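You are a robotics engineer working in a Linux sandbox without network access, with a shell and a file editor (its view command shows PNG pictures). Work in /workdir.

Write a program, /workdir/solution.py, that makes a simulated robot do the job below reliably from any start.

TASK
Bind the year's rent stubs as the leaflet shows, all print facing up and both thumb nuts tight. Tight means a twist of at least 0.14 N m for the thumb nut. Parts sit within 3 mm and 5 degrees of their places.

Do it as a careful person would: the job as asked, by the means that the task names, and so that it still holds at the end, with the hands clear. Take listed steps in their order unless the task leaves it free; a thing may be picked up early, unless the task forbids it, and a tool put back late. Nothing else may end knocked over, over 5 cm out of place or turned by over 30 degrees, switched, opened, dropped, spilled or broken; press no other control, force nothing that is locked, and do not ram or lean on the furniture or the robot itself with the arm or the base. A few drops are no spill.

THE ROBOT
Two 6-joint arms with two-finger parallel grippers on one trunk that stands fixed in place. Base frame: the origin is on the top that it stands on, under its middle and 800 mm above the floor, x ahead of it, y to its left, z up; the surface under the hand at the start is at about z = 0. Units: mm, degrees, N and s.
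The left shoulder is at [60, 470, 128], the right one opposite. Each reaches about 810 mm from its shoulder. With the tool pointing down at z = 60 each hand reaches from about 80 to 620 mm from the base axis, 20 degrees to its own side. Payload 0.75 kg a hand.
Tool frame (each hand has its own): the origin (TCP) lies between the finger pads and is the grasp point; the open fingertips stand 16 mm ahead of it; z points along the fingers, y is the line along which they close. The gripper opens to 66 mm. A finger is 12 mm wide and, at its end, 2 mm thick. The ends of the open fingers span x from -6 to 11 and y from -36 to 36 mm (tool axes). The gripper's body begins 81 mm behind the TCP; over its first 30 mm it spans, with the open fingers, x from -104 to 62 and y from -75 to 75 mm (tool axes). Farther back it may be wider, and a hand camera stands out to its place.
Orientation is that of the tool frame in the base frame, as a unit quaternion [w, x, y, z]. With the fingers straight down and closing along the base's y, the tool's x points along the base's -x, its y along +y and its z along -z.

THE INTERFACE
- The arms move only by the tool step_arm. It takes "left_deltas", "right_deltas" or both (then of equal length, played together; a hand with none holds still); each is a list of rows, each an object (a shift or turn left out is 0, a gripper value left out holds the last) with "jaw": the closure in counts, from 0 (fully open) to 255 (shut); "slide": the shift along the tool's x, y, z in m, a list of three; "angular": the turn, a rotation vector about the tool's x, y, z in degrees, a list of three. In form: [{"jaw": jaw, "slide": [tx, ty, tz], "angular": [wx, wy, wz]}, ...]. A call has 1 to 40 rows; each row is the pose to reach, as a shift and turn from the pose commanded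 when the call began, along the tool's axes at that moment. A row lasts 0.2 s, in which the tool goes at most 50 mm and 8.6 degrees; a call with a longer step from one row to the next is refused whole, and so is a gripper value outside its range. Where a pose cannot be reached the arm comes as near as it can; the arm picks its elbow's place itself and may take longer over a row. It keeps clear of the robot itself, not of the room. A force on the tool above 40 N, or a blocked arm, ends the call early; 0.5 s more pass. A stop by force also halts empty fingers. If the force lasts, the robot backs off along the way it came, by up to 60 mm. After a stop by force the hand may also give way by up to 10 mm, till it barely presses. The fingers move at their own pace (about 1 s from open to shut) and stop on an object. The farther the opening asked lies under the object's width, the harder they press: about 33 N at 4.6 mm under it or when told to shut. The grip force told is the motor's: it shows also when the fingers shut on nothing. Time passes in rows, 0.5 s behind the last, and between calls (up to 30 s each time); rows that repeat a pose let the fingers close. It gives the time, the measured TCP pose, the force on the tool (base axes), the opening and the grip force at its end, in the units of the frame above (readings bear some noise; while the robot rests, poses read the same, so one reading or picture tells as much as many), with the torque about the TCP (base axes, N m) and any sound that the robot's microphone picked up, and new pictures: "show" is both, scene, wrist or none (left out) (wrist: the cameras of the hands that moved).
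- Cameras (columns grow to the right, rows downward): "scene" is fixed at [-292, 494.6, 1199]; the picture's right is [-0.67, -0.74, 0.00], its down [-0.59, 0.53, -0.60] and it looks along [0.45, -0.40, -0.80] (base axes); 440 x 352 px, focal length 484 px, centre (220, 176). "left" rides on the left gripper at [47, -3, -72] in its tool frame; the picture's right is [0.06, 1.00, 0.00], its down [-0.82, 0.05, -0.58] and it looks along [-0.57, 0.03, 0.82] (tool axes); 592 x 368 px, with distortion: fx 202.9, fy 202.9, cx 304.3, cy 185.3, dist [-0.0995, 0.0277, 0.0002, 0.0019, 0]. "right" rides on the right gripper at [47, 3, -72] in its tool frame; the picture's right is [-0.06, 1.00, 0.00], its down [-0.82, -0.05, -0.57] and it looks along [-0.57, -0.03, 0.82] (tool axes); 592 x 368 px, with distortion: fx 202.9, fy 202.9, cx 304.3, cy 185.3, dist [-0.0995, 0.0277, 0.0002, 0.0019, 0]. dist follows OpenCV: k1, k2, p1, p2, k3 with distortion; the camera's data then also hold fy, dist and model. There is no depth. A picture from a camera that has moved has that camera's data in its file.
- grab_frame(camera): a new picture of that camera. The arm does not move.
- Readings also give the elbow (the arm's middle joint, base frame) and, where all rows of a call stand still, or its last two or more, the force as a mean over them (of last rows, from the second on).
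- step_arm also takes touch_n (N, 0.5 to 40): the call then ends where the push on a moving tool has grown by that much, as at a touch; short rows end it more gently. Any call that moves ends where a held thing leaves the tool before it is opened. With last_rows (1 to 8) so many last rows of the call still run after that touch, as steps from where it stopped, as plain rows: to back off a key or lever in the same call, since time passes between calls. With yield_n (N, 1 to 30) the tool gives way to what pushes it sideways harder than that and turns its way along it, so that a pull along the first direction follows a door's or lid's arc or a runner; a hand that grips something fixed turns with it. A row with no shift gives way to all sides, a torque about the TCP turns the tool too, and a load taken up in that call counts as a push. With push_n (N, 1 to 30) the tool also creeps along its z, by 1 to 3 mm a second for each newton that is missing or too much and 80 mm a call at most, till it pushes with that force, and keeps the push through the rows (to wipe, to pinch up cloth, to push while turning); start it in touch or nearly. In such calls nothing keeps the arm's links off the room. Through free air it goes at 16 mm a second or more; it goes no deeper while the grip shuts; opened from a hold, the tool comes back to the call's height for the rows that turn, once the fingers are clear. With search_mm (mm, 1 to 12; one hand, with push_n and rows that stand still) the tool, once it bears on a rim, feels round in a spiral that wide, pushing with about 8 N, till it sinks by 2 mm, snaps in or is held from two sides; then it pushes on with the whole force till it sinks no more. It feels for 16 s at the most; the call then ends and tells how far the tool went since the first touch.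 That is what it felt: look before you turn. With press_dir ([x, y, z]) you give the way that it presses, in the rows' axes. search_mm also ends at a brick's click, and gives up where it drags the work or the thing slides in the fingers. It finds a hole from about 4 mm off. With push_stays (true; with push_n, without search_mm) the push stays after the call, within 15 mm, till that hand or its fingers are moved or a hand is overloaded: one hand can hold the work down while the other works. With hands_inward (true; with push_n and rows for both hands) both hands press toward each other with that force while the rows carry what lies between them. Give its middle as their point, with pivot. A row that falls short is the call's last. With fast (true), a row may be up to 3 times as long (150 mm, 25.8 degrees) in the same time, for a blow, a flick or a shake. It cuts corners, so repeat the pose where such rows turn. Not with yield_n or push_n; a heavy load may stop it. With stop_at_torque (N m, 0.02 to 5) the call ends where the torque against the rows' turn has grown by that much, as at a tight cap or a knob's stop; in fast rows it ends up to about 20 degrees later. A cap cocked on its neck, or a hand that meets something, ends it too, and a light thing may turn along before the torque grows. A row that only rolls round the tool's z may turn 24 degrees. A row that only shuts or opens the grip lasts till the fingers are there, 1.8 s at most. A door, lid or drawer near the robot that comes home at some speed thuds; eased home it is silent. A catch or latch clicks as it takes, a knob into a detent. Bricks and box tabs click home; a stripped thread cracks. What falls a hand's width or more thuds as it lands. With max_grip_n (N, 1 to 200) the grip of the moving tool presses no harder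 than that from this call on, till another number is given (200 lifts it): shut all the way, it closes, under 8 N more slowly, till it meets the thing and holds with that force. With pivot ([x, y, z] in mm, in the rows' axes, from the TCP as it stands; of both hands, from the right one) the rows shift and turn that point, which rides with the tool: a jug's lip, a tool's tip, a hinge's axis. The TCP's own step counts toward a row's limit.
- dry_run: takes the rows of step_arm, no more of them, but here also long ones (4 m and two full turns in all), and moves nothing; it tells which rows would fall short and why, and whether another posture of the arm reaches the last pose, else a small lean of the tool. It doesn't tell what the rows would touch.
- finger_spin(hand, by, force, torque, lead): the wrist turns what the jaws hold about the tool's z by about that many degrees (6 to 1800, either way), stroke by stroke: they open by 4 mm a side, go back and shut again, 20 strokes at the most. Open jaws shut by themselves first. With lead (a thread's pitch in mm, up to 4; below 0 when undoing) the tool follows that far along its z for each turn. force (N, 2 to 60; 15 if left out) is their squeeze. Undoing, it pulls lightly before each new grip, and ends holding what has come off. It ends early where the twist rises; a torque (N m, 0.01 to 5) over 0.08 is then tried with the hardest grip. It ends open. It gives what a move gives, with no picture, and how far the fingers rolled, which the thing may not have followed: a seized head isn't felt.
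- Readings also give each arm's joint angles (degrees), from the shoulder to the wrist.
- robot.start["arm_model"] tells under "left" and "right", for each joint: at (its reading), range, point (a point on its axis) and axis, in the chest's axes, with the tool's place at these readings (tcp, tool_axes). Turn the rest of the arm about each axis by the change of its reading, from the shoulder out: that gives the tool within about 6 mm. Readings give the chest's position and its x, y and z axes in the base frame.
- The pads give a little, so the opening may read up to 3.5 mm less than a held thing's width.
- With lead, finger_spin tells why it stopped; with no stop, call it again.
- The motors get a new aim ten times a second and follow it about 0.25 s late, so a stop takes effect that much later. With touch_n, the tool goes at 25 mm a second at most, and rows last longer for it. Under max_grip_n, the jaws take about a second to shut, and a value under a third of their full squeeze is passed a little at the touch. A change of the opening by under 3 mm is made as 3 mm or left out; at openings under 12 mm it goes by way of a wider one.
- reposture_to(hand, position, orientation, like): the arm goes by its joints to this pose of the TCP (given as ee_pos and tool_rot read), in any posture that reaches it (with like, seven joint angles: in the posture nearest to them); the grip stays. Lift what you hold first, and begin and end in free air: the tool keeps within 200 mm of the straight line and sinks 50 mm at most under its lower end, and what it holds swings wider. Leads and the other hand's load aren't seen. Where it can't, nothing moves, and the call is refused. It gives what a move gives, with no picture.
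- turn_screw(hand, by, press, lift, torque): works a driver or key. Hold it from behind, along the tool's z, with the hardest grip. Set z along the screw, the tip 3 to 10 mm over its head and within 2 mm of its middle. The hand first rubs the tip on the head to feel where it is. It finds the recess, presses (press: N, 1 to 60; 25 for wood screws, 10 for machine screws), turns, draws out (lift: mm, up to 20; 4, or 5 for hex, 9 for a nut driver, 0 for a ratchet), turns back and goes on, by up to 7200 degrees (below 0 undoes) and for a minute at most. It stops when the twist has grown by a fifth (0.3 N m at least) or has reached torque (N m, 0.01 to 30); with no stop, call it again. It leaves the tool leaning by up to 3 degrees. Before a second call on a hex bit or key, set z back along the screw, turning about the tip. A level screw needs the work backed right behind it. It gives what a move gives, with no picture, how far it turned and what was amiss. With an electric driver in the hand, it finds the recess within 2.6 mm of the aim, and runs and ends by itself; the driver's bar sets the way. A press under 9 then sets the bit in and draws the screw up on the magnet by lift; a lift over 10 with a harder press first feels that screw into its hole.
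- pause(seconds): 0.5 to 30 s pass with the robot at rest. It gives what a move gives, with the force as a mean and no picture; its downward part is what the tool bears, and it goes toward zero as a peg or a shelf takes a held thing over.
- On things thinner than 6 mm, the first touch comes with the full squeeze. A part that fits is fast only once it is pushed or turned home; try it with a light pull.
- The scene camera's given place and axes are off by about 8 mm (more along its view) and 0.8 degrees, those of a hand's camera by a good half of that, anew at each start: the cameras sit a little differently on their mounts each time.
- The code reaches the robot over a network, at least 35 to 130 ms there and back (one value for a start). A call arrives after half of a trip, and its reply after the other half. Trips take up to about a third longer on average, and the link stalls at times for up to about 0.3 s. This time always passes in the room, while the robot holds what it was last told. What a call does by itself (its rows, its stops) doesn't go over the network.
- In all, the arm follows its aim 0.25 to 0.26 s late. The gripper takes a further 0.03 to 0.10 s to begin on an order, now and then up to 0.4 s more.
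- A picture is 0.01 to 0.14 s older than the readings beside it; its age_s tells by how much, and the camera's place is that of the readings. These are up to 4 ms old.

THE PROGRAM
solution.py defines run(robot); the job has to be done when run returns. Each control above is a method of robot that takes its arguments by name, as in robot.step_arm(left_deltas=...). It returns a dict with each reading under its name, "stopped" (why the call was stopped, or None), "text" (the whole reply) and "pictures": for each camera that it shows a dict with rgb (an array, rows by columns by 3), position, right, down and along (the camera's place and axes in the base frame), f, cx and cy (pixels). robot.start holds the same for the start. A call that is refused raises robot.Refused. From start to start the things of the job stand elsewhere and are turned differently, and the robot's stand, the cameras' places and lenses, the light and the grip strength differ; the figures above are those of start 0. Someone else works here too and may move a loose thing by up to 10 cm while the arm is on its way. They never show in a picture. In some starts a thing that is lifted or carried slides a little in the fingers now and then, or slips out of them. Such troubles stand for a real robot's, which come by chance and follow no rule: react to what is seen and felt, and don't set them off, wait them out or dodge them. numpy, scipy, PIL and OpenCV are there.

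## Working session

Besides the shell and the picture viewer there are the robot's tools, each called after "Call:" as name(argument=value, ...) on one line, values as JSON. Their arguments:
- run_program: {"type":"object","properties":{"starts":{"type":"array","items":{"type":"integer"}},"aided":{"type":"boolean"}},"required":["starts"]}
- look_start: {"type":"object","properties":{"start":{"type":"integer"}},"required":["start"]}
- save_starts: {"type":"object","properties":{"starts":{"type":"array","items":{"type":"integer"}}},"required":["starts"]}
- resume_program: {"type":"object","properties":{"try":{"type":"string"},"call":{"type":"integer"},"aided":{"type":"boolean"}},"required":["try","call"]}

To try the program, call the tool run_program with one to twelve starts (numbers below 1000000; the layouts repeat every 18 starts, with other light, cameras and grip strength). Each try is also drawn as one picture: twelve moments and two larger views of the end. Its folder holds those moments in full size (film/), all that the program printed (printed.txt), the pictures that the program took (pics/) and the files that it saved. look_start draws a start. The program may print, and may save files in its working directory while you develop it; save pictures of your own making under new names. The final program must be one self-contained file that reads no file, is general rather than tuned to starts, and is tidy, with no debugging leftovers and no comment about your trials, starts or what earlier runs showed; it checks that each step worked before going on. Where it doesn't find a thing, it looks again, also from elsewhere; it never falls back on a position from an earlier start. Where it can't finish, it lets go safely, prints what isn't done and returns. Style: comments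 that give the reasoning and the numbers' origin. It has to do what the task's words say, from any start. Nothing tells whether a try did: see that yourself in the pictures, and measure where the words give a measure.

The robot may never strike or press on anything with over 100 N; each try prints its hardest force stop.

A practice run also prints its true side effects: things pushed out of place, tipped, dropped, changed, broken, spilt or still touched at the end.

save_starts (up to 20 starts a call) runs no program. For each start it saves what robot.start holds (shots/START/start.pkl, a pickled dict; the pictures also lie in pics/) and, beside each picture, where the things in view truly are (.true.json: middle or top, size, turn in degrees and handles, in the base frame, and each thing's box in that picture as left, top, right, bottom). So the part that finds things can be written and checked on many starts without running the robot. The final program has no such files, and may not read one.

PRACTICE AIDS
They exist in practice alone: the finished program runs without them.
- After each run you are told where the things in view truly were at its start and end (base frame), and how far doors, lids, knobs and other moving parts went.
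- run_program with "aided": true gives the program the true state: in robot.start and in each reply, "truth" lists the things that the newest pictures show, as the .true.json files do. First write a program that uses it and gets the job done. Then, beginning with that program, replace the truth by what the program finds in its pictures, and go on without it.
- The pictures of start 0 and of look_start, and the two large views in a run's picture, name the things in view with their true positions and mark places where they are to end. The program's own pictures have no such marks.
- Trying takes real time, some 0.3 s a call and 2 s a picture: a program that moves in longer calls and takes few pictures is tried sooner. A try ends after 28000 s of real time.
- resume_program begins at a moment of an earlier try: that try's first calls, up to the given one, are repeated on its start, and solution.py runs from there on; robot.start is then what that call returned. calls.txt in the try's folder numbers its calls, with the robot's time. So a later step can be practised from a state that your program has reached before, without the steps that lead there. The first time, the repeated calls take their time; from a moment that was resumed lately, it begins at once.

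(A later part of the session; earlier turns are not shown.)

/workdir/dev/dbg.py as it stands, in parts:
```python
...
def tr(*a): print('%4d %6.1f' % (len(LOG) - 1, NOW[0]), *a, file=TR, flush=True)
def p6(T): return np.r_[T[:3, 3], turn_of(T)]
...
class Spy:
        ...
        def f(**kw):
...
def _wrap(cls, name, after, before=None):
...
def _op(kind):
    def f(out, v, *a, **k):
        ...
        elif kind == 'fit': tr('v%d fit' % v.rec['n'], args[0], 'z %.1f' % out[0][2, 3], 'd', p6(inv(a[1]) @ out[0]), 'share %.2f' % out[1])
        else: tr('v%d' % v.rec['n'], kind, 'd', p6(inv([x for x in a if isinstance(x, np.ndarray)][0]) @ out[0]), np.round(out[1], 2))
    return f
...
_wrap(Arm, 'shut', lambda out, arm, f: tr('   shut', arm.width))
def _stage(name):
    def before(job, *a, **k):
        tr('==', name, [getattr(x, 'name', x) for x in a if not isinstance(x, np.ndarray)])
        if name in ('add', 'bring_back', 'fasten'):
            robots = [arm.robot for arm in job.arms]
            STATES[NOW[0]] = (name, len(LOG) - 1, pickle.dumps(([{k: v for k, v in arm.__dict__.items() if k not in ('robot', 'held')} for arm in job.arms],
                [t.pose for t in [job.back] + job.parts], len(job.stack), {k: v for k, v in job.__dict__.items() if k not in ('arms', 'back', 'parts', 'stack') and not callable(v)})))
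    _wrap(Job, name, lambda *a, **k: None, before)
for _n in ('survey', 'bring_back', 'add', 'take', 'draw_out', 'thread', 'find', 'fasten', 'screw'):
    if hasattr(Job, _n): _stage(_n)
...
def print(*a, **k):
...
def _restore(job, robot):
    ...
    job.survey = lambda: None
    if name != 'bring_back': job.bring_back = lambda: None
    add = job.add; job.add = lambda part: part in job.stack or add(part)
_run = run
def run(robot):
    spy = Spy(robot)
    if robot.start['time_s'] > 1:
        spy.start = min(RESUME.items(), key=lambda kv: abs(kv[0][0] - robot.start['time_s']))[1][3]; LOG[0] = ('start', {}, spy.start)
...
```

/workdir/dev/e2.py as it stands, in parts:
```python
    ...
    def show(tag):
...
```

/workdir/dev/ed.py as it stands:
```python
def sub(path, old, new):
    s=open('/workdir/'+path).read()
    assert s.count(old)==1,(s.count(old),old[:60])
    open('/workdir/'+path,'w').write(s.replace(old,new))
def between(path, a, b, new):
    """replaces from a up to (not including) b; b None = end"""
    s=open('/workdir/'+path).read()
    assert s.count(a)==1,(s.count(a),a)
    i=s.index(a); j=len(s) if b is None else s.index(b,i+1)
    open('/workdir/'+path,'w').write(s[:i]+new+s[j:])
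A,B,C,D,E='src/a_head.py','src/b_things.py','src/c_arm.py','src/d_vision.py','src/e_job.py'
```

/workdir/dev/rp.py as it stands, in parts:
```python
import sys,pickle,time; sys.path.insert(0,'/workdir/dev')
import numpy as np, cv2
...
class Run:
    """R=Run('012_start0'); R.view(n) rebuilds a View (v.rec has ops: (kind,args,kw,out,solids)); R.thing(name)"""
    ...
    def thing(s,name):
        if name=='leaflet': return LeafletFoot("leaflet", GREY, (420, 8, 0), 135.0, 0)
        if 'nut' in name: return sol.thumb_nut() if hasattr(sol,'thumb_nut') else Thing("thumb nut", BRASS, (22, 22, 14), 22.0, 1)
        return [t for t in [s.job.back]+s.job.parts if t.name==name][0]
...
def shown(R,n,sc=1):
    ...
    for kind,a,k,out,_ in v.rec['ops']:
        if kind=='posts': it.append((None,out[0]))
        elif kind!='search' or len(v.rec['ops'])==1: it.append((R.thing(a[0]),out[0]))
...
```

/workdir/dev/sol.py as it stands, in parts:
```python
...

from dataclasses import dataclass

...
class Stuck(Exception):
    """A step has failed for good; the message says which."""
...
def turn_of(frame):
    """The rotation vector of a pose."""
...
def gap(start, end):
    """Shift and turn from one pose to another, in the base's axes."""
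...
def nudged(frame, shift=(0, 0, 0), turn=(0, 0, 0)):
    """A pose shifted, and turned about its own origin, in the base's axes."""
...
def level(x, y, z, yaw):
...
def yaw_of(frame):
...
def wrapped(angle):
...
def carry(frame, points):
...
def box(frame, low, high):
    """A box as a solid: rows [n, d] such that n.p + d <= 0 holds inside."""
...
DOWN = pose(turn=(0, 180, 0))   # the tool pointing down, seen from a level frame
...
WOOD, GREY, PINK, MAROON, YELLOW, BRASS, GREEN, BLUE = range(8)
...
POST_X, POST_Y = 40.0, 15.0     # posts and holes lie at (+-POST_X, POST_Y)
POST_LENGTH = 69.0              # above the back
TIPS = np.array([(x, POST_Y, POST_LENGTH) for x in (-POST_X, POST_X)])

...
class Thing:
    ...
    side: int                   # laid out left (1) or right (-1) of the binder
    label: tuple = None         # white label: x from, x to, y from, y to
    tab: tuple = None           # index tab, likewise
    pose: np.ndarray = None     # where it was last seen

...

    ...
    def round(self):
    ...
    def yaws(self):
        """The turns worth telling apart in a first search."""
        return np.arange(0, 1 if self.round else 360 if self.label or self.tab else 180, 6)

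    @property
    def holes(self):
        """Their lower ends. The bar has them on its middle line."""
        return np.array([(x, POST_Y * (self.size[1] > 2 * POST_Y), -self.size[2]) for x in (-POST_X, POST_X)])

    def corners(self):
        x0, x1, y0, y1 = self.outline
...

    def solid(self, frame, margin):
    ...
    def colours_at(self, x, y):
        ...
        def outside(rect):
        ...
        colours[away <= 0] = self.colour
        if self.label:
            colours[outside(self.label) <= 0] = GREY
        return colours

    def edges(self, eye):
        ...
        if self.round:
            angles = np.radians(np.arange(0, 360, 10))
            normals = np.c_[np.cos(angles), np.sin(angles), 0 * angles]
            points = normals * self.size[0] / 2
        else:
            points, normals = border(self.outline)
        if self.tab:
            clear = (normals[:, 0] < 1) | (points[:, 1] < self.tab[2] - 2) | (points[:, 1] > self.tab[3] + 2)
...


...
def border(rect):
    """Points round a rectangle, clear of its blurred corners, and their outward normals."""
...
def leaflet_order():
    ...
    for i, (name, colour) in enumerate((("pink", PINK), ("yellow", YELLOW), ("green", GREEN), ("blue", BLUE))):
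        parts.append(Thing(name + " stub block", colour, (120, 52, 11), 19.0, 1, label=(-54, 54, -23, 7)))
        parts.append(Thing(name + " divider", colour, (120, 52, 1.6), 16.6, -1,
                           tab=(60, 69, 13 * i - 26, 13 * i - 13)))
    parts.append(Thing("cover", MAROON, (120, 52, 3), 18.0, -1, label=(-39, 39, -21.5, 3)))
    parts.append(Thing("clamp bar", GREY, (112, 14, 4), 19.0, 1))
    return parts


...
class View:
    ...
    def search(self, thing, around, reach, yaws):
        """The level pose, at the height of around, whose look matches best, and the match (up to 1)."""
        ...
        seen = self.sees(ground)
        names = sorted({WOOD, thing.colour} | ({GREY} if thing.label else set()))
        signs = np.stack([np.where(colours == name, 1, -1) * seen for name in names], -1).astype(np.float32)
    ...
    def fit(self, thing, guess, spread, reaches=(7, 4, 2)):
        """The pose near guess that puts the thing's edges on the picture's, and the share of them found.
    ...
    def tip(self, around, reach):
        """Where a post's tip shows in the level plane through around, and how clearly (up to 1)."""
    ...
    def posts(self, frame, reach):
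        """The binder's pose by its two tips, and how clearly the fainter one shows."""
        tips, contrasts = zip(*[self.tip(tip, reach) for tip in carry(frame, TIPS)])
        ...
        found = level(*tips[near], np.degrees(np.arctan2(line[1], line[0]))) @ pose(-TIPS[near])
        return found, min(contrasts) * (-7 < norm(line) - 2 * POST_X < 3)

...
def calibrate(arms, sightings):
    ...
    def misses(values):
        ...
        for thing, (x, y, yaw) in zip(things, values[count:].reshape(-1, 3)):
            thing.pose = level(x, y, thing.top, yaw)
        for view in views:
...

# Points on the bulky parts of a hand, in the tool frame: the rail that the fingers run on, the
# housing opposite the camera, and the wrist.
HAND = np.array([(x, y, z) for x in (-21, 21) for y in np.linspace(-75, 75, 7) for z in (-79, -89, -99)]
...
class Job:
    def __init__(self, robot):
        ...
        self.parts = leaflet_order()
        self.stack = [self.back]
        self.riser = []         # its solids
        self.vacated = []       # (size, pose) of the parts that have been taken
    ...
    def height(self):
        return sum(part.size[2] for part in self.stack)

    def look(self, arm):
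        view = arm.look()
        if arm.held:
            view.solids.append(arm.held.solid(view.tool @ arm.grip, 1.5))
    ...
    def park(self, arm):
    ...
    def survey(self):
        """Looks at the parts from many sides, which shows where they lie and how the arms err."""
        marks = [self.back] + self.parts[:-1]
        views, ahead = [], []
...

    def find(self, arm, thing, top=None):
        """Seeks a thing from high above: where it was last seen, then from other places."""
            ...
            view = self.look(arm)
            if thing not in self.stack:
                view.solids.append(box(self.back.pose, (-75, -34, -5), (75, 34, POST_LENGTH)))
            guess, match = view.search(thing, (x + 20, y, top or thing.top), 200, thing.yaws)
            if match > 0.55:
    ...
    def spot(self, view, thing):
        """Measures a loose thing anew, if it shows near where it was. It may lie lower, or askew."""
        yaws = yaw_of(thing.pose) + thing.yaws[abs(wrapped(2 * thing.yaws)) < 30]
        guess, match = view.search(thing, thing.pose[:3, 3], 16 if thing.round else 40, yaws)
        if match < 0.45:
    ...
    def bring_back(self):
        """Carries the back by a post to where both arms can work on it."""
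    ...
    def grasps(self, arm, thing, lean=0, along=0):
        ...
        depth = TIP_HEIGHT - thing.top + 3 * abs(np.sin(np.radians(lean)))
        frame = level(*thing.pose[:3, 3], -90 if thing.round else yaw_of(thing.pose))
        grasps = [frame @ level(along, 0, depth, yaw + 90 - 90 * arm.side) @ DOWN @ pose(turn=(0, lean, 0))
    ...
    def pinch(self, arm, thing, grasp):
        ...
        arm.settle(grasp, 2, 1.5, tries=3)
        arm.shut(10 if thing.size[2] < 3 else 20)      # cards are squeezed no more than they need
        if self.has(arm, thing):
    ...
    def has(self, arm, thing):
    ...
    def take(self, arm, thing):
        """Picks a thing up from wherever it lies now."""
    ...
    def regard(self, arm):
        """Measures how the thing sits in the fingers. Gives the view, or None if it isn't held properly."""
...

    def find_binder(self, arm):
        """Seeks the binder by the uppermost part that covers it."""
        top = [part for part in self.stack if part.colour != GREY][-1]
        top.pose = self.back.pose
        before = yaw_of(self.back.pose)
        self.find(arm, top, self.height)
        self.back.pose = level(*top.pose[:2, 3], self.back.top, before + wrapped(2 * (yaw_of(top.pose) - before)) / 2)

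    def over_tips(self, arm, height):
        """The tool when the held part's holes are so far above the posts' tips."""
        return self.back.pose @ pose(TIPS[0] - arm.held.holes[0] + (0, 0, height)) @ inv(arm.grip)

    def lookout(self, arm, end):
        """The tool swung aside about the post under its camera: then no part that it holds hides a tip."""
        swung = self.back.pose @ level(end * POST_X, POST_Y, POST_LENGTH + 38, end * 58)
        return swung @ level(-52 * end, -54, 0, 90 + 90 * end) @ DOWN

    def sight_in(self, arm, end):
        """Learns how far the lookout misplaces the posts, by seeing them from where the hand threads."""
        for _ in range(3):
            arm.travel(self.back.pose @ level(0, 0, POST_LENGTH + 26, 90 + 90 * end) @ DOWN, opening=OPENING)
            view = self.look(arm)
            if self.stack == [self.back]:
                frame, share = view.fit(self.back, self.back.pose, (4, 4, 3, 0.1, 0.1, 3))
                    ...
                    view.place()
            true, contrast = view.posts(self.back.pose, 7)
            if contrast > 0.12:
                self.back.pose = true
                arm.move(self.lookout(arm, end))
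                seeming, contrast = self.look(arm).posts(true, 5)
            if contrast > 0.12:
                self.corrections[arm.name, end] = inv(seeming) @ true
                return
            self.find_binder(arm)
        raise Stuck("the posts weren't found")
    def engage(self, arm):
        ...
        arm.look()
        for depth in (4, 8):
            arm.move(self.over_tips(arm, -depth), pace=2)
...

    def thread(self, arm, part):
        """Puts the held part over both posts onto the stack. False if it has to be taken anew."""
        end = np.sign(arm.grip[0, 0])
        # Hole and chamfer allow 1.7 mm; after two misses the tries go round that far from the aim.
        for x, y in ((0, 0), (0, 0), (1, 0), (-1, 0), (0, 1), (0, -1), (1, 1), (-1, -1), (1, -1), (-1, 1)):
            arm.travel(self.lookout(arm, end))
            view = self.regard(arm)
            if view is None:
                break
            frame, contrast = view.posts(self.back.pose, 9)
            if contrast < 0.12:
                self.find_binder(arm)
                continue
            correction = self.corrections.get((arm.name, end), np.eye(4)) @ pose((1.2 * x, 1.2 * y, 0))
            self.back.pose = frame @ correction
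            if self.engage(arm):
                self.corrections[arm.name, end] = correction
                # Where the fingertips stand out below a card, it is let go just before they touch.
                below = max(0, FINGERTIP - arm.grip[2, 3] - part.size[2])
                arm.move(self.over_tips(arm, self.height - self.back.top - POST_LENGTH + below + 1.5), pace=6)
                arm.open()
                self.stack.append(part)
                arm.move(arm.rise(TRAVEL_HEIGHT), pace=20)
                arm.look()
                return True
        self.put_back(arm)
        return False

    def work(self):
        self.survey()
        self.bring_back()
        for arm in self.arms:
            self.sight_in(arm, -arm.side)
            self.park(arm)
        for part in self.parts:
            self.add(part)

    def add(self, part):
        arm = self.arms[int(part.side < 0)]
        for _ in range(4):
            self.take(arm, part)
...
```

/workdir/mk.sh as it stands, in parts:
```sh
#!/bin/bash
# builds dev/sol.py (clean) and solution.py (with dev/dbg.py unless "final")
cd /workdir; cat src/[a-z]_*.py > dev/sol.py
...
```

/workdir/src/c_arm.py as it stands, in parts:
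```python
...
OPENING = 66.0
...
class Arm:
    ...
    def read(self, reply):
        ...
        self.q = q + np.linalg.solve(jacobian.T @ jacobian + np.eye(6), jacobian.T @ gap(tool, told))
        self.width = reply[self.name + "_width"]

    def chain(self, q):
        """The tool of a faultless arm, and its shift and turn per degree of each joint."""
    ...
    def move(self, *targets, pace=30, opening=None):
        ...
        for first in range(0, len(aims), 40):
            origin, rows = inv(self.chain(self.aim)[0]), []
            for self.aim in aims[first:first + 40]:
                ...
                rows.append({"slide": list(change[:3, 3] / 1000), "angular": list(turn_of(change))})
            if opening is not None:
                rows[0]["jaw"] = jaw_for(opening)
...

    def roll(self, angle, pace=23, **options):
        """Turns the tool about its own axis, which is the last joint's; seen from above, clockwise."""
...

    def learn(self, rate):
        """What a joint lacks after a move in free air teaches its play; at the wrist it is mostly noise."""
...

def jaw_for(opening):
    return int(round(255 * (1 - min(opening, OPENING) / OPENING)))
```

```bash
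cd /workdir
cat > /tmp/e.py <<'E'
import sys; sys.path.insert(0,'/workdir/dev')
from ed import *
sub(A,'import dataclass','import dataclass, replace')
sub(B,'''TIPS = np''','''NUT_SLIDE, PITCH = 7.4, 0.8     # a nut slides so far down its post, then the M5 thread takes it
TIPS = np''')
sub(B,'''    label: tuple = None         # white label: x from, x to, y from, y to
    tab: tuple = None           # index tab, likewise
''','''    labels: tuple = ()          # white or grey fields: x from, x to, y from, y to
    tab: tuple = None           # index tab, likewise
    seat: tuple = (0, 0)        # where its middle belongs, over the back
''')
sub(B,'''        return np.arange(0, 1 if self.round else 360 if self.label or self.tab else 180, 6)
''','''        half = 0 if self.round else 180 if self.labels or self.tab else 90
        return -90 + np.arange(-half, half + 1, 6)
''')
between(B,'''        """Their lower ends.''','    def corners','''        """Their lower ends."""
        holes = (TIPS - (*self.seat, 0)) * (1, 1, 0) - (0, 0, self.size[2])
        return holes[abs(holes[:, 0]) < self.size[0] / 2]

''')
sub(B,'''        if self.label:
            colours[outside(self.label) <= 0] = GREY''','''        for label in self.labels:
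            colours[outside(label) <= 0] = GREY''')
sub(B,'''        if self.label:
            label_points, label_normals = border(self.label)''','''        for label in self.labels:
            label_points, label_normals = border(label)''')
sub(B,'label=(-54, 54, -23, 7)','labels=((-54, 54, -23, 7),)')
sub(B,'label=(-39, 39, -21.5, 3)','labels=((-39, 39, -21.5, 3),)')
sub(B,'''(112, 14, 4), 19.0, 1))
    return parts''','''(112, 14, 4), 19.0, 1, seat=(0, POST_Y)))
    for name, x in (("right", POST_X), ("left", -POST_X)):
        parts.append(Thing(name + " thumb nut", BRASS, (20.6, 20.6, 14), 22.0, 1, seat=(x, POST_Y)))
    return parts''')
sub(D,'if thing.label else','if thing.labels else')
sub(C,'''        self.width = reply[self.name + "_width"]
''','''        self.width = reply[self.name + "_width"]
        self.push, self.twist = reply[self.name + "_force"][2], reply[self.name + "_ft_torque"][2]
''')
sub(E,'''        return sum(part.size[2] for part in self.stack)
''','''        """Of the stack, without the nuts."""
        return sum(part.size[2] for part in self.stack if not part.round)

    @property
    def face(self):
        """The binder as it looks from above: the uppermost sheet, and the bar on it if that is there."""
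        sheet = [part for part in self.stack if part.seat == (0, 0)][-1]
        bar = [np.add(self.bar.outline, (0, 0, POST_Y, POST_Y))] * (self.bar in self.stack)
        return replace(sheet, side=0, top=self.height, labels=(*sheet.labels, *bar),
                       pose=nudged(self.back.pose, (0, 0, self.height - self.back.top)))
''')
sub(E,'''        self.stack = [self.back]
''','''        self.bar, *self.nuts = self.parts[-3:]
        self.stack = [self.back]
''')
sub(E,'self.parts[:-1]','self.parts[:-3]')
sub(E,'def find(self, arm, thing, top=None):','def find(self, arm, thing):')
sub(E,'''            if thing not in self.stack:
                view.solids.append(box(self.back.pose, (-75, -34, -5), (75, 34, POST_LENGTH)))''','''            if thing.side:
                view.solids.append(box(self.back.pose, (-75, -34, -5), (75, 34, POST_LENGTH + 10)))''')
sub(E,'top or thing.top','thing.top')
sub(E,'''        yaws = yaw_of(thing.pose) + thing.yaws[abs(wrapped(2 * thing.yaws)) < 30]
''','''        yaws = thing.yaws[abs(wrapped(2 * (thing.yaws - yaw_of(thing.pose)))) < 30]
''')
sub(E,'level(*thing.pose[:3, 3], -90 if thing.round else yaw_of(thing.pose))','level(*thing.pose[:3, 3], yaw_of(thing.pose))')
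sub(E,'''        arm.shut(10 if thing.size[2] < 3 else 20)      # cards are squeezed no more than they need''','''        arm.shut(12 if thing.size[2] < 3 else 20)      # cards are squeezed no more than they need''')
between(E,'    def find_binder','    def lookout','''    def find_binder(self, arm):
        face, before = self.face, yaw_of(self.back.pose)
        self.find(arm, face)
        self.back.pose = level(*face.pose[:2, 3], self.back.top, before + wrapped(2 * (yaw_of(face.pose) - before)) / 2)

    def by_bar(self, view):
        """The binder's pose by the clamp bar, against which the tips don't stand out; None if it doesn't show."""
        face = self.face
        guess, match = view.search(face, face.pose[:3, 3], 36, yaw_of(face.pose) + np.arange(-30, 31, 3))
        view.solids += [nut.solid(guess @ pose((*nut.seat, 16)), 5) for nut in self.nuts if nut in self.stack]
        frame, share = view.fit(self.bar, guess @ pose((0, POST_Y, 0)), (4, 4, 0.05, 0.1, 0.1, 3), (10, 5, 2))
        if match > 0.3 and share > 0.6:
            return frame @ pose((0, -POST_Y, self.back.top - self.height))

    def overhead(self, end):
        """The tool above the binder, with its camera over the post at that end."""
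        return self.back.pose @ level(0, POST_Y, POST_LENGTH + 40, 90 + 90 * end) @ DOWN

    def over_tips(self, arm, height):
        """The tool when the held part's holes are so far above the posts' tips."""
        return self.back.pose @ pose((*arm.held.seat, POST_LENGTH + arm.held.size[2] + height)) @ inv(arm.grip)

''')
sub(E,'''        arm.look()
        for depth''','''        for depth''')
between(E,'    def thread(self','def run(','''    def thread(self, arm, part):
        """Puts the held part over the posts and onto the stack. False if it has to be taken anew."""
        end = np.sign(arm.grip[0, 0])
        key = (arm.name, part.name if part.round else end)
        # Hole and chamfer allow 1.7 mm; after two misses the tries go round that far from the aim.
        for x, y in ((0, 0), (0, 0), (1, 0), (-1, 0), (0, 1), (0, -1), (1, 1), (-1, -1), (1, -1), (-1, 1)):
            arm.travel(self.overhead(end) if part.round else self.lookout(arm, end))
            view = self.regard(arm)
            if view is None:
                break
            frame = self.by_bar(view) if part.round else view.posts(self.back.pose, 9)
            if frame is None:
                self.find_binder(arm)
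                continue
            correction = self.corrections.get(key, np.eye(4)) @ pose((1.2 * x, 1.2 * y, 0))
            self.back.pose = frame @ correction
            if self.engage(arm):
                self.corrections[key] = correction
                if not part.round:
                    # Where the fingertips stand out below a card, it is let go just before they touch.
                    below = max(0, FINGERTIP - arm.grip[2, 3] - part.size[2])
                    arm.move(self.over_tips(arm, self.height - self.back.top - POST_LENGTH + below + 1.5), pace=6)
                arm.open()
                self.stack.append(part)
                arm.move(arm.rise(TRAVEL_HEIGHT), pace=20)
                arm.look()
                return True
        self.put_back(arm)
        return False

    def add(self, part):
        arm = self.arms[int(part.side < 0)]
        for _ in range(4):
            self.take(arm, part)
            if self.thread(arm, part):
                return self.park(arm)
        raise Stuck(f"the {part.name} wouldn't go over the posts")

    # ---- the nuts

    def locate(self, arm):
        """Measures the closed binder anew with that arm's camera."""
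        for _ in range(3):
            arm.travel(self.overhead(-arm.side), opening=OPENING)
            frame = self.by_bar(arm.look())
            if frame is not None:
                self.back.pose = frame
                return
            self.find_binder(arm)
        raise Stuck("the clamp bar wasn't found on the binder")

    def approach(self, arm, nut, top):
        self.locate(arm)
        nut.pose = self.back.pose @ pose((*nut.seat, top - self.back.top))
        arm.move(nudged(arm.tool, (*gap(arm.tool, nut.pose)[:2], 0)), opening=40)

    def close_in(self, arm, nut):
        """Winds the wrist back and centres the open fingers on the nut's upper two thirds."""
        arm.roll(arm.aim[5] - STROKE / 2)
        frame, share = arm.look().fit(nut, nut.pose, (3, 3, 0.05, 0.1, 0.1, 0.1), (14, 7, 4, 2))
        if share > 0.4:
            nut.pose = frame
        arm.settle(level(*nut.pose[:3, 3] + (0, 0, 7), yaw_of(arm.tool @ DOWN)) @ DOWN, 1.2, 1.5, tries=3)

    def run_down(self, arm, nut):
        """Spins a nut down its thread till it meets the bar."""
        seated = self.height + nut.size[2]
        top = self.back.top + POST_LENGTH - NUT_SLIDE + nut.size[2]
        self.approach(arm, nut, top)
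        for _ in range(12):                             # six or seven should do
            self.close_in(arm, nut)
            arm.shut(22)
            if not self.has(arm, nut):
                raise Stuck(f"the {nut.name} isn't on its post")
            arm.move(nudged(arm.tool, (0, 0, -PITCH)))
            # The binder would turn along at about 0.15 N m, so the stroke ends well before that.
            free = arm.roll(arm.aim[5] + STROKE / 2, stop_at_torque=0.06)
            top = max(seated, top - PITCH * (STROKE / 2 - arm.q[5]) / 360)
            nut.pose = level(*arm.tool[:2, 3], top, 0)
            arm.open(40)
            if not free and top < seated + PITCH:
                return self.park(arm)
        raise Stuck(f"the {nut.name} wouldn't run down its thread")

    def hold_down(self, arm):
        """Presses shut fingers on the back's ledge, leaning out over its corner, away from the other hand."""
        end = -arm.side
        for _ in range(3):
            self.locate(arm)
            touch = self.back.pose @ pose((68 * end, 22, 2.5), (-25, 25 * end, 0)) @ level(0, 0, FINGERTIP, 90) @ DOWN
            near, away = touch @ pose((0, 0, -6)), touch @ pose((0, 0, -120))
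            arm.travel(away, opening=0)
            arm.move(near, pace=20)
            arm.settle(near, 1.5, 2)
            arm.move(touch, nudged(touch, (0, 0, -6)), pace=3)     # the arm springs by about 2 N a mm
            if arm.push > 6 and abs(gap(touch, arm.tool)[2]) < 4:
                return near, away
            arm.move(near, away, pace=20)
        raise Stuck("the binder couldn't be held down")

    def tighten(self, arm, nut):
        helper = self.arms[int(arm.side > 0)]
        way_out = self.hold_down(helper)
        self.approach(arm, nut, self.height + nut.size[2])
        self.probe(arm, nut)
        self.park(arm)
        helper.move(*way_out, pace=20)
        self.park(helper)

    def work(self):
        self.survey()
        self.bring_back()
        for arm in self.arms:
            self.sight_in(arm, -arm.side)
            self.park(arm)
        for part in self.parts:
            self.add(part)
        self.fasten()

    def fasten(self):
        pairs = list(zip(self.arms, self.nuts[::-1]))
        for arm, nut in pairs:
            self.run_down(arm, nut)
        for arm, nut in pairs:
            self.tighten(arm, nut)


''')
sub(E,'''            true, contrast = view.posts(self.back.pose, 7)
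            if contrast > 0.12:
                self.back.pose = true
                arm.move(self.lookout(arm, end))
                seeming, contrast = self.look(arm).posts(true, 5)
            if contrast > 0.12:
                self.corrections[arm.name, end] = inv(seeming) @ true
                return
''','''            true = view.posts(self.back.pose, 7)
            if true is not None:
                self.back.pose = true
                arm.move(self.lookout(arm, end))
                seeming = self.look(arm).posts(true, 5)
                if seeming is not None:
                    self.corrections[arm.name, end] = inv(seeming) @ true
                    return
''')
sub(D,'''"""The binder's pose by its two tips, and how clearly the fainter one shows."""''','''"""The binder's pose by its two tips; None unless both show clearly."""''')
sub(D,'''        return found, min(contrasts) * (-7 < norm(line) - 2 * POST_X < 3)''','''        return found if min(contrasts) > 0.12 and -7 < norm(line) - 2 * POST_X < 3 else None''')
sub(E,'''
# Points on the bulky''','''STROKE = 330.0          # of the wrist on a nut, within its range of 350

# Points on the bulky''')
# dev
sub('dev/dbg.py',"""else: tr('v%d' % v.rec['n'], kind, 'd', p6(inv([x for x in a if isinstance(x, np.ndarray)][0]) @ out[0]), np.round(out[1], 2))""","""else: tr('v%d' % v.rec['n'], kind, None if out is None else p6(inv(a[0]) @ out)[[0, 1, 5]], np.round([v.tip(t, a[1])[1] for t in carry(a[0], TIPS)], 2))""")
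sub('dev/dbg.py',"('add', 'bring_back', 'fasten'):","('add', 'bring_back', 'run_down', 'tighten'):")
sub('dev/dbg.py',"'find', 'fasten', 'screw')","'find', 'run_down', 'tighten', 'hold_down')")
sub('dev/dbg.py',"('arms', 'back', 'parts', 'stack')","('arms', 'back', 'parts', 'stack', 'bar', 'nuts')")
sub('dev/dbg.py',"""    if name != 'bring_back': job.bring_back = lambda: None
""","""    if name != 'bring_back': job.bring_back = lambda: None
    if job.corrections: job.sight_in = lambda *a: None
    if name == 'tighten': job.run_down = lambda *a: None
    if name == 'fasten':
        for a in job.arms: a.aim_known = False; a.lead = LEAD.copy()
""")
sub('dev/dbg.py',"def _stage(name)","_wrap(Arm, 'roll', lambda out, arm, a, *r, **k: (a > 0 or arm.width < 25) and tr('   roll %.0f -> %.1f twist %.2f push %.1f w %.1f' % (a, arm.q[5], arm.twist, arm.push, arm.width), arm.tool[:3, 3], '' if out else 'STOPPED'))\ndef _stage(name)")
sub('dev/rp.py',"if kind=='posts': it.append((None,out[0]))","if kind=='posts': it.append((None,a[0] if out is None else out[0] if isinstance(out,tuple) else out))")
sub('dev/rp.py',"""return sol.thumb_nut() if hasattr(sol,'thumb_nut') else Thing("thumb nut", BRASS, (22, 22, 14), 22.0, 1)""","return s.job.nuts[0]")
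E
python /tmp/e.py
cat > dev/x1.py <<'E'
def truth(arm):
    rep = arm.robot.grab_frame(camera=arm.name)
    if 'truth' in rep: tr('TRUTH', [(t['name'], t['centre'], t['yaw'], t['tilt']) for t in (rep['truth']['things'] if isinstance(rep['truth'], dict) else rep['truth']) if t['name'] in ('thumb nut', 'binder back') and t['centre'][2] > 30])
def probe(self, arm, nut):
    self.close_in(arm, nut); arm.robot.grab_frame(camera='scene')
    arm.roll(4); arm.roll(4)
    arm.shut(200); truth(arm)
    for k in range(9):
        arm.roll(5)
        if k % 3 == 2: truth(arm)
    if arm.side < 0:
        for k in range(6): arm.roll(-1)
        for k in range(3): arm.roll(-5)
        truth(arm)
    arm.open(40)
Job.probe = probe
E
./mk.sh "dev/x1.py dev/resume.py"
cat > /tmp/a.py <<'E'
import sys; sys.path.insert(0,'/workdir/dev')
from rp import *
R=Run('018_start0'); J=R.job; J.stack+=J.parts[:-2]
for n in (12,13,20):
    v=R.view(n); J.back.pose=v.rec['back']@level(8,5,0,9); f=J.face
    g,m=v.search(f, f.pose[:3, 3], 36, yaw_of(f.pose) + np.arange(-30, 31, 3)); print(p6(inv(v.rec['back'])@g),m,p6(inv(v.rec['back'])@J.by_bar(v)))
E
python /tmp/a.py
```

```text
[-1.84  0.63 57.4   0.    0.   -0.  ] 0.6249756813049316 [-0.61 -1.28 -0.   -0.    0.   -0.42]
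[-1.69 -3.37 57.4   0.    0.   -0.  ] 0.6266025304794312 [-0.33 -0.35 -0.   -0.    0.01 -0.6 ]
[ 0.23 -1.3  57.4   0.    0.   -3.  ] 0.3674723207950592 [-0.39 -1.01  0.    0.   -0.   -0.39]
```

Call:
resume_program(try="018_start0", call=276, aided=true)

```text
start 0: the program ran to its end; ended at 609 s after 101 calls; force stops 0; side effects: none; picture: runs/022_start0/film.png
truly, at the start (base frame, mm): binder back middle [264.0, -3.0, 37.0], turned -99.0 degrees; stub block middle [391.0, 313.0, 14.0], turned -89.0 degrees; divider middle [358.0, -339.0, 16.0], turned -96.0 degrees; stub block middle [309.0, 176.0, 14.0], turned -89.0 degrees; divider middle [290.0, -195.0, 16.0], turned -96.0 degrees; stub block middle [392.0, 177.0, 14.0], turned -89.0 degrees; divider middle [373.0, -204.0, 16.0], turned -96.0 degrees; stub block middle [308.0, 312.0, 14.0], turned -89.0 degrees; divider middle [276.0, -330.0, 16.0], turned -96.0 degrees; binder cover middle [208.0, -181.0, 17.0], turned -96.0 degrees; clamp bar middle [225.0, 312.0, 17.0], turned -89.0 degrees; thumb nut middle [223.0, 225.0, 15.0], turned 172.0 degrees; thumb nut middle [226.0, 157.0, 15.0], turned -89.0 degrees; divider board middle [283.0, -260.0, 8.0], turned -96.0 degrees; stub board middle [308.0, 242.0, 8.0], turned -89.0 degrees; binder leaflet middle [631.0, -6.0, 268.0], turned -89.0 degrees
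truly, at the end (base frame, mm): binder back middle [222.0, 24.0, 37.0], turned -100.0 degrees; stub block middle [221.0, 23.0, 12.0], turned -100.0 degrees; divider middle [221.0, 20.0, 18.0], turned -100.0 degrees; stub block middle [222.0, 25.0, 24.0], turned -100.0 degrees; divider middle [222.0, 20.0, 30.0], turned -100.0 degrees; stub block middle [221.0, 24.0, 37.0], turned -99.0 degrees; divider middle [221.0, 19.0, 43.0], turned -100.0 degrees; stub block middle [221.0, 23.0, 49.0], turned -100.0 degrees; divider middle [220.0, 20.0, 56.0], turned -100.0 degrees; binder cover middle [221.0, 25.0, 58.0], turned -100.0 degrees; clamp bar middle [237.0, 22.0, 61.0], turned 80.0 degrees; thumb nut middle [243.0, 61.0, 70.0], turned 52.0 degrees; thumb nut middle [230.0, -18.0, 75.0], turned -98.0 degrees; divider board middle [283.0, -260.0, 8.0], turned -96.0 degrees; stub board middle [308.0, 243.0, 8.0], turned -89.0 degrees; receipt pad middle [265.0, -571.0, 3.0], turned -86.0 degrees
the left thumb nut isn't on its post
cpu 2
```

```bash
cd /workdir; grep -v "move\|shut" runs/022_start0/trace.txt | cut -c1-190
```

```text
   6  446.2 == add ['right thumb nut']
   6  446.2 == take ['left', 'right thumb nut']
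   6  446.2 == find ['left', 'right thumb nut']
   8  450.3 v0 search right thumb nut [228. 160. -90.] match 0.91
  10  454.9 v1 search right thumb nut [228. 158. -90.] match 0.94
  10  454.9 v1 fit right thumb nut z 22.0 d [ 1.51  0.35 -0.   -0.01 -0.03  0.  ] share 0.94
  15  461.4 v2 fit right thumb nut z 53.3 d [-0.03  0.64 -0.    0.01 -0.06  0.  ] share 0.79
  15  461.4 == thread ['left', 'right thumb nut']
  17  464.2 v3 fit right thumb nut z 107.4 d [-0.2  -0.27 -0.   -0.15 -0.09  0.  ] share 0.54
  17  464.2 v3 search cover [201.85   0.86 -92.15] match 0.40
  17  464.2 v3 fit clamp bar z 63.4 d [ 1.45 -0.97 -0.    0.    0.   -0.21] share 0.98
  21  468.5 v4 fit right thumb nut z 85.7 d [ 0.8   0.37  0.    0.1   0.05 -0.  ] share 0.48
  21  468.5 SUNK right thumb nut 3.3
  23  470.3 v5 fit right thumb nut z 82.9 d [-0.02  0.12 -0.    0.15 -0.08  0.  ] share 0.45
  23  470.3 SUNK right thumb nut 6.1
  27  477.1 == add ['left thumb nut']
  27  477.1 == take ['left', 'left thumb nut']
  27  477.1 == find ['left', 'left thumb nut']
  29  481.2 v7 search left thumb nut [224. 226. -90.] match 0.85
  31  485.8 v8 search left thumb nut [224. 226. -90.] match 0.94
  31  485.8 v8 fit left thumb nut z 22.0 d [ 1.55  0.81 -0.   -0.01 -0.04  0.  ] share 0.97
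  36  492.5 v9 fit left thumb nut z 53.2 d [ 0.37  0.58 -0.    0.25 -0.12 -0.  ] share 0.94
  36  492.5 == thread ['left', 'left thumb nut']
  38  495.7 v10 fit left thumb nut z 107.3 d [ 0.1  -0.08 -0.   -0.06 -0.13 -0.  ] share 0.45
  38  495.7 v10 search cover [200.82   1.5  -92.37] match 0.38
  38  495.7 v10 fit clamp bar z 63.4 d [ 2.   -0.92 -0.   -0.   -0.   -0.71] share 1.00
  41  499.0 v11 fit left thumb nut z 85.4 d [-0.39 -0.14 -0.   -0.03 -0.12  0.  ] share 0.54
  41  499.0 SUNK left thumb nut 3.6
  43  500.8 v12 fit left thumb nut z 81.5 d [ 0.29 -0.02  0.   -0.01 -0.04  0.  ] share 0.58
  43  500.8 SUNK left thumb nut 7.5
  47  507.2 == run_down ['left', 'left thumb nut']
  49  510.4 v14 search cover [201.83   1.73 -93.08] match 0.59
  49  510.4 v14 fit clamp bar z 63.4 d [ 0.01 -1.2  -0.   -0.    0.    0.35] share 1.00
  52  514.5 v15 fit left thumb nut z 81.6 d [ 2.44 -0.21 -0.    0.    0.   -0.  ] share 0.69
  58  527.0    roll 330 -> -164.3 twist 0.13 push 2.0 w 19.5 [218.13  38.48  86.17] 
  61  531.9 v16 fit left thumb nut z 80.9 d [-0.77  0.54 -0.    0.    0.    0.  ] share 0.72
  67  543.2    roll 329 -> -164.2 twist 0.18 push 4.4 w 19.5 [217.13  39.67  85.35] 
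  70  547.9 v17 fit left thumb nut z 80.1 d [-0.27  0.16 -0.    0.    0.    0.  ] share 0.67
  74  558.0    roll 329 -> -163.8 twist 0.12 push 4.6 w 19.5 [217.22  38.98  86.85] 
  77  562.6 v18 fit left thumb nut z 79.4 d [-0.61  0.88 -0.    0.    0.    0.  ] share 0.72
  81  571.5    roll 329 -> -164.2 twist 0.14 push 3.2 w 19.5 [216.73  39.25  86.05] 
  84  576.4 v19 fit left thumb nut z 78.7 d [-0.68  0.82 -0.    0.    0.    0.  ] share 0.67
  88  586.6    roll 329 -> -164.4 twist 0.09 push 1.3 w 19.5 [218.15  38.85  86.25] 
  91  591.5 v20 fit left thumb nut z 77.9 d [-1.69  1.7  -0.    0.    0.    0.  ] share 0.72
  95  600.4    roll 330 -> -164.3 twist 0.18 push 8.4 w 19.7 [214.54  43.88  83.29] 
  98  605.0 v21 fit left thumb nut z 77.4 d [0. 0. 0. 0. 0. 0.] share 0.00
 101  609.2 PRINT the left thumb nut isn't on its post
 101  609.2 PRINT cpu 2
```

```bash
cd /workdir && tail -24 runs/022_start0/trace.txt | cut -c1-160; python dev/rp.py 022_start0 3 0.8 15 20 21
```

```text
  72  550.7    shut 20.8
  73  551.5    move l [217.  39.  87.] err [ 0.1  -0.02  0.81 -0.09 -0.02  0.01] F [2.5, -4.1, 8.8] w 20.8 
  74  558.0    roll 329 -> -163.8 twist 0.12 push 4.6 w 19.5 [217.22  38.98  86.85] 
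  77  562.6 v18 fit left thumb nut z 79.4 d [-0.61  0.88 -0.    0.    0.    0.  ] share 0.72
  78  563.6    move l [217.  40.  86.] err [-0.39  0.2  -0.27 -0.09  0.01  0.18] F [0.6, -1.1, -3.1] w 39.7 
  79  565.4    shut 21.0
  80  566.2    move l [217.  39.  87.] err [ 0.09  0.02  0.8  -0.02 -0.01  0.  ] F [1.0, -1.0, 7.6] w 21.0 
  81  571.5    roll 329 -> -164.2 twist 0.14 push 3.2 w 19.5 [216.73  39.25  86.05] 
  84  576.4 v19 fit left thumb nut z 78.7 d [-0.68  0.82 -0.    0.    0.    0.  ] share 0.67
  85  577.5    move l [216.  40.  86.] err [-0.22 -0.33 -0.53  0.19  0.14 -0.05] F [0.5, -1.3, -3.6] w 40.6 
  86  579.4    shut 20.8
  87  580.2    move l [217.  38.  87.] err [ 0.1   0.1   0.8  -0.03 -0.03  0.04] F [-0.2, -1.1, 7.3] w 20.8 
  88  586.6    roll 329 -> -164.4 twist 0.09 push 1.3 w 19.5 [218.15  38.85  86.25] 
  91  591.5 v20 fit left thumb nut z 77.9 d [-1.69  1.7  -0.    0.    0.    0.  ] share 0.72
  92  592.5    move l [216.  41.  85.] err [ 0.08  0.28 -0.31 -0.01  0.07  0.42] F [3.6, -9.6, -0.5] w 40.6 
  93  594.3    shut 21.0
  94  595.1    move l [216.  42.  84.] err [ 0.1   0.1   0.8   0.01 -0.    0.01] F [-0.1, 2.2, 5.5] w 21.0 
  95  600.4    roll 330 -> -164.3 twist 0.18 push 8.4 w 19.7 [214.54  43.88  83.29] 
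  98  605.0 v21 fit left thumb nut z 77.4 d [0. 0. 0. 0. 0. 0.] share 0.00
  99  606.0    move l [215.  44.  84.] err [-0.81 -1.09 -0.8  -0.04  0.16 -0.11] F [3.3, -8.6, -0.2] w 39.7 
 100  606.9    move l [215.  44.  84.] err [-0.2   0.02  0.58 -0.37 -0.08 -0.06] F [3.4, -9.9, -1.9] w 39.7 
 101  609.2    shut 0.0
 101  609.2 PRINT the left thumb nut isn't on its post
 101  609.2 PRINT cpu 2
```

View /tmp/m.png

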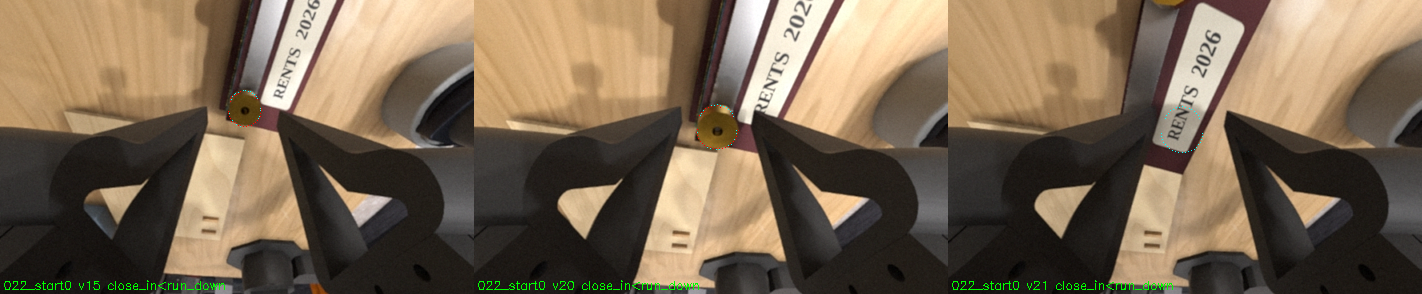

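```bash
cd /workdir && cat > /tmp/a.py <<'E'
import sys; sys.path.insert(0,'/workdir/dev')
from rp import *
R=Run('022_start0'); arm=R.job.arms[0]; arm.faults=R.V[-1]['faults']
for i in list(range(56,62))+list(range(86,100)):
    n,kw,rep=R.L[i]; arm.read(rep)
    t=rep.get('truth'); t=t and [(x['name'][:6],x['centre'],x['yaw'],x['tilt']) for x in (t['things'] if isinstance(t,dict) else t) if x['name'] in('thumb nut','binder back')]
    print(i,n[:4],len(kw.get('left_deltas',[])),rep['time_s'],arm.tool[:3,3],arm.q[5].round(),rep['left_force'],rep['left_ft_torque'],rep['left_width'],t if n[0]=='g' else '')
print(R.L[96][2]['text'][-400:]); print(R.L[97][2]['text'][-400:])
E
python /tmp/a.py; ls runs/022_start0/film
```

```text
56 step 2 519.4 [218.03  38.39  87.17] 165.0 [1.2, -3.7, 0.4] [-0.23, 0.01, -0.1] 19.5 
57 step 1 520.2 [218.13  38.49  87.16] 165.0 [-1.6, 1.9, 3.2] [-0.04, -0.1, 0.03] 19.5 
58 step 15 527.0 [218.13  38.48  86.17] -164.0 [-0.5, 0.0, 2.0] [0.09, -0.12, 0.13] 19.5 
59 step 1 528.2 [217.73  38.39  86.16] -165.0 [-1.7, 1.2, 1.7] [0.01, -0.08, 0.01] 40.6 
60 step 15 531.9 [217.94  39.17  85.04] 164.0 [0.0, 0.5, 0.7] [-0.03, -0.08, -0.1] 40.6 
00_438s.png
01_461s.png
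02_461s.png
03_486s.png
04_512s.png
05_512s.png
06_543s.png
07_543s.png
08_573s.png
09_605s.png
10_605s.png
11_609s.pngTraceback (most recent call last):
  File "/tmp/a.py", line 5, in <module>
    n,kw,rep=R.L[i]; arm.read(rep)
                     ~~~~~~~~^^^^^
  File "/workdir/dev/sol.py", line 241, in read
    q = np.array(reply[self.name + "_joint angles"])[JOINTS]
                 ~~~~~^^^^^^^^^^^^^^^^^^^^^^^^^^^^^
KeyError: 'left_joint angles'
```

```bash
cd /workdir && sed -i 's/; arm.read(rep)$/\n    if n[0]!="g": arm.read(rep)/; s/rep\[.left_force.\],rep\[.left_ft_torque.\],rep\[.left_width.\]/rep.get("left_force"),rep.get("left_ft_torque"),rep.get("left_width")/; s/rep\[.time_s.\]/rep.get("time_s")/; s/list(range(56,62))+//' /tmp/a.py && python /tmp/a.py | cut -c1-250
```

```text
86 step 2 579.4 [217.02  38.49  87.65] 164.0 [-0.9, 1.5, -0.4] [-0.12, 0.02, -0.02] 20.8 
87 step 1 580.2 [217.13  38.59  87.65] 164.0 [-0.2, -1.1, 7.3] [0.11, -0.06, -0.03] 20.8 
88 step 15 586.6 [218.15  38.85  86.25] -164.0 [-1.6, 3.1, 1.3] [-0.2, -0.11, 0.09] 19.5 
89 step 1 587.9 [217.84  38.75  85.45] -165.0 [0.2, -2.6, 2.1] [0.08, 0.0, 0.08] 40.6 
90 step 15 591.5 [217.05  40.35  83.42] 164.0 [-2.1, 5.4, 1.4] [-0.04, -0.02, -0.12] 40.6 
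91 grab 0 None [217.05  40.35  83.42] 164.0 None None None [('binder', [199.0, 0.0, 37.0], -92.0, 0), ('thumb ', [216.0, 39.0, 71.0], 16.0, 0), ('thumb ', [213.0, -41.0, 75.0], -91.0, 0)]
92 step 1 592.5 [216.54  40.83  84.63] 165.0 [3.6, -9.6, -0.5] [0.03, 0.09, 0.07] 40.6 
93 step 2 594.3 [215.84  42.03  84.62] 165.0 [3.9, -6.9, 0.2] [0.06, 0.1, 0.05] 21.0 
94 step 1 595.1 [215.94  42.13  84.62] 165.0 [-0.1, 2.2, 5.5] [0.18, 0.03, 0.0] 21.0 
95 step 15 600.4 [214.54  43.88  83.29] -164.0 [0.2, -1.4, 8.4] [0.22, 0.06, 0.18] 19.7 
96 step 1 601.4 [215.34  41.8   82.82] -165.0 [0.5, -1.2, 2.5] [0.06, 0.05, 0.13] 39.7 
97 step 15 605.0 [210.64  42.53  80.07] 164.0 [-1.3, 2.0, 0.0] [0.06, 0.03, -0.12] 39.5 
98 grab 0 None [210.64  42.53  80.07] 164.0 None None None [('binder', [222.0, 24.0, 37.0], -100.0, 0), ('thumb ', [243.0, 61.0, 70.0], 52.0, 0), ('thumb ', [229.0, -18.0, 75.0], -98.0, 0)]
99 step 1 606.0 [213.73  42.79  83.6 ] 164.0 [3.3, -8.6, -0.2] [0.05, 0.05, 0.09] 39.7 
force: [4.3, 2.9, 2.0]
right_mean force: [4.28, 2.77, 2.57]
right_ft_torque: [-0.06, 0.06, 0.09]
right_width: 65.9
right_finger_force: 0.2
right_joint angles: [48.6, -23.3, 0.0, 121.9, -3.6, 81.4, -47.1]
right_elbow: [18.1, -517.9, 426.9]
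left joints allow a turn about the tool's z of: [10.0, -340.0]
chest position: [-0.0, 0.0, 128.0]
chest axes: [[1.0, 0.0, 0.0], [0.0, 1.0, 0.0], [0.0, 0.0, 1.0]]
rot: [0.0, 0.744, -0.667, 0.031]
right_force: [4.3, 3.0, 2.0]
right_ft_torque: [-0.06, 0.1, 0.1]
right_width: 65.9
right_finger_force: 0.0
right_joint angles: [48.6, -23.3, 0.0, 121.9, -3.6, 81.4, -47.1]
right_elbow: [18.1, -517.9, 426.9]
left joints allow a turn about the tool's z of: [340.0, -10.0]
chest position: [-0.0, 0.0, 128.0]
chest axes: [[1.0, 0.0, 0.0], [0.0, 1.0, 0.0], [0.0, 0.0, 1.0]]
```

```bash
cd /workdir
cat > /tmp/e.py <<'E'
import sys; sys.path.insert(0,'/workdir/dev')
from ed import *
between(C,'    def roll(self','    def learn','''    def roll(self, reading, rise=0, pace=23, **options):
        """Turns the last joint to that reading, and so the tool about its own axis; less is clockwise.

        The other joints creep to their aims meanwhile, so these are put in the middle of their play.
        """
        origin = inv(self.chain(self.aim)[0])
        self.aim = self.aim_for(self.joints_for(nudged(self.tool, (0, 0, rise)), self.q), 0)
        first, angle = origin @ self.chain(self.aim)[0], self.aim[5] - reading
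        self.aim[5] = reading
        turns = np.linspace(0, angle, int(abs(angle) / pace) + 2)
        return self.step([row(first @ pose(turn=(0, 0, turn))) for turn in turns], **options)

''')
between(C,'            origin, rows = inv','            if opening is not None','''            origin, batch = inv(self.chain(self.aim)[0]), aims[first:first + 40]
            rows, self.aim = [row(origin @ self.chain(aim)[0]) for aim in batch], batch[-1]
''')
sub(C,'''def jaw_for(''','''def row(change):
    return {"slide": list(change[:3, 3] / 1000), "angular": list(turn_of(change))}


def jaw_for(''')
sub(B,'''            angles = np.radians(np.arange(0, 360, 10))
            normals = np.c_[np.cos(angles), np.sin(angles), 0 * angles]
            points = normals * self.size[0] / 2
        else:
            points, normals = border(self.outline)
''','''            angles = np.radians(np.arange(0, 360, 5))
            normals = np.c_[np.cos(angles), np.sin(angles), 0 * angles]
            normals = normals[normals @ eye < self.size[0]]     # a nut's side mirrors other colours
            return normals * self.size[0] / 2, normals
        points, normals = border(self.outline)
''')
sub(E,'arm.roll(arm.aim[5] - STROKE / 2)','arm.roll(STROKE / 2, rise=nut.pose[2, 3] + FINGERTIP + 5 - arm.tool[2, 3])')
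sub(E,'''                raise Stuck(f"the {nut.name} isn't on its post")
            arm.move(nudged(arm.tool, (0, 0, -PITCH)))
''','''                arm.open(40)
                self.approach(arm, nut, top)
                continue
''')
sub(E,'arm.roll(arm.aim[5] + STROKE / 2, stop_at_torque=0.06)','arm.roll(-STROKE / 2, rise=-PITCH, stop_at_torque=0.06)')
sub('dev/dbg.py',"(a > 0 or arm.width < 25) and ","")
sub('dev/x1.py','''    arm.roll(4); arm.roll(4)
''','''    arm.roll(161); arm.roll(157)
''')
sub('dev/x1.py','arm.roll(5)','arm.roll(arm.q[5] - 5)')
sub('dev/x1.py','arm.roll(-1)','arm.roll(arm.q[5] + 1 + k / 2)')
sub('dev/x1.py','arm.roll(-5)','arm.roll(arm.q[5] + 5)')
E
python /tmp/e.py; grep -n "" runs/022_start0/calls.txt | sed -n '322,326p' | cut -c1-80; python dev/res.py 022_start0:-1 && ./mk.sh "dev/x1.py dev/resume.py"
cat > /tmp/a.py <<'E'
import sys; sys.path.insert(0,'/workdir/dev')
from rp import *
R=Run('022_start0')
for n in range(len(R.V)):
    v=R.view(n)
    for kind,a,k,out,_ in v.rec['ops'][-2:]:
        if kind=='fit' and 'nut' in a[0]:
            f,s=v.fit(R.thing(a[0]),*a[1:]); print(n,(inv(v.tool)@out[0])[:2,3],round(out[1],2),(inv(v.tool)@f)[:2,3],round(s,2)); break
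E
python /tmp/a.py
```

```text
322:322 503.9 s grab_frame
323:323 507.2 s step_arm
324:324 510.4 s step_arm
325:325 510.5 s grab_frame
326:326 512.0 s step_arm
022_start0 run_down call 47 t 507.2
1 [-11.33  -1.38] 0.94 [-11.    -1.34] 0.89
2 [0.9  0.64] 0.79 [0.94 0.64] 0.72
4 [0.29 0.66] 0.48 [0.38 0.48] 0.67
5 [0.31 0.78] 0.45 [0.88 0.58] 0.55
8 [-9.31 -0.71] 0.97 [-8.98 -0.63] 0.85
9 [0.26 0.59] 0.94 [0.41 0.45] 0.79
11 [0.55 0.37] 0.54 [0.6  0.44] 0.77
12 [0.24 0.3 ] 0.58 [0.23 0.34] 0.79
15 [0.89 1.82] 0.69 [1.03 1.92] 0.85
16 [0.06 0.58] 0.72 [0.37 0.69] 0.67
17 [-0.14 -0.15] 0.67 [ 0.14 -0.14] 0.73
18 [ 0.7  -0.07] 0.72 [0.97 0.11] 0.69
19 [ 1.62 -0.37] 0.67 [ 1.83 -0.23] 0.65
20 [-0.28  0.56] 0.72 [-0.02  0.71] 0.75
21 [-0.76 -4.07] 0 [-0.76 -4.07] 0
```

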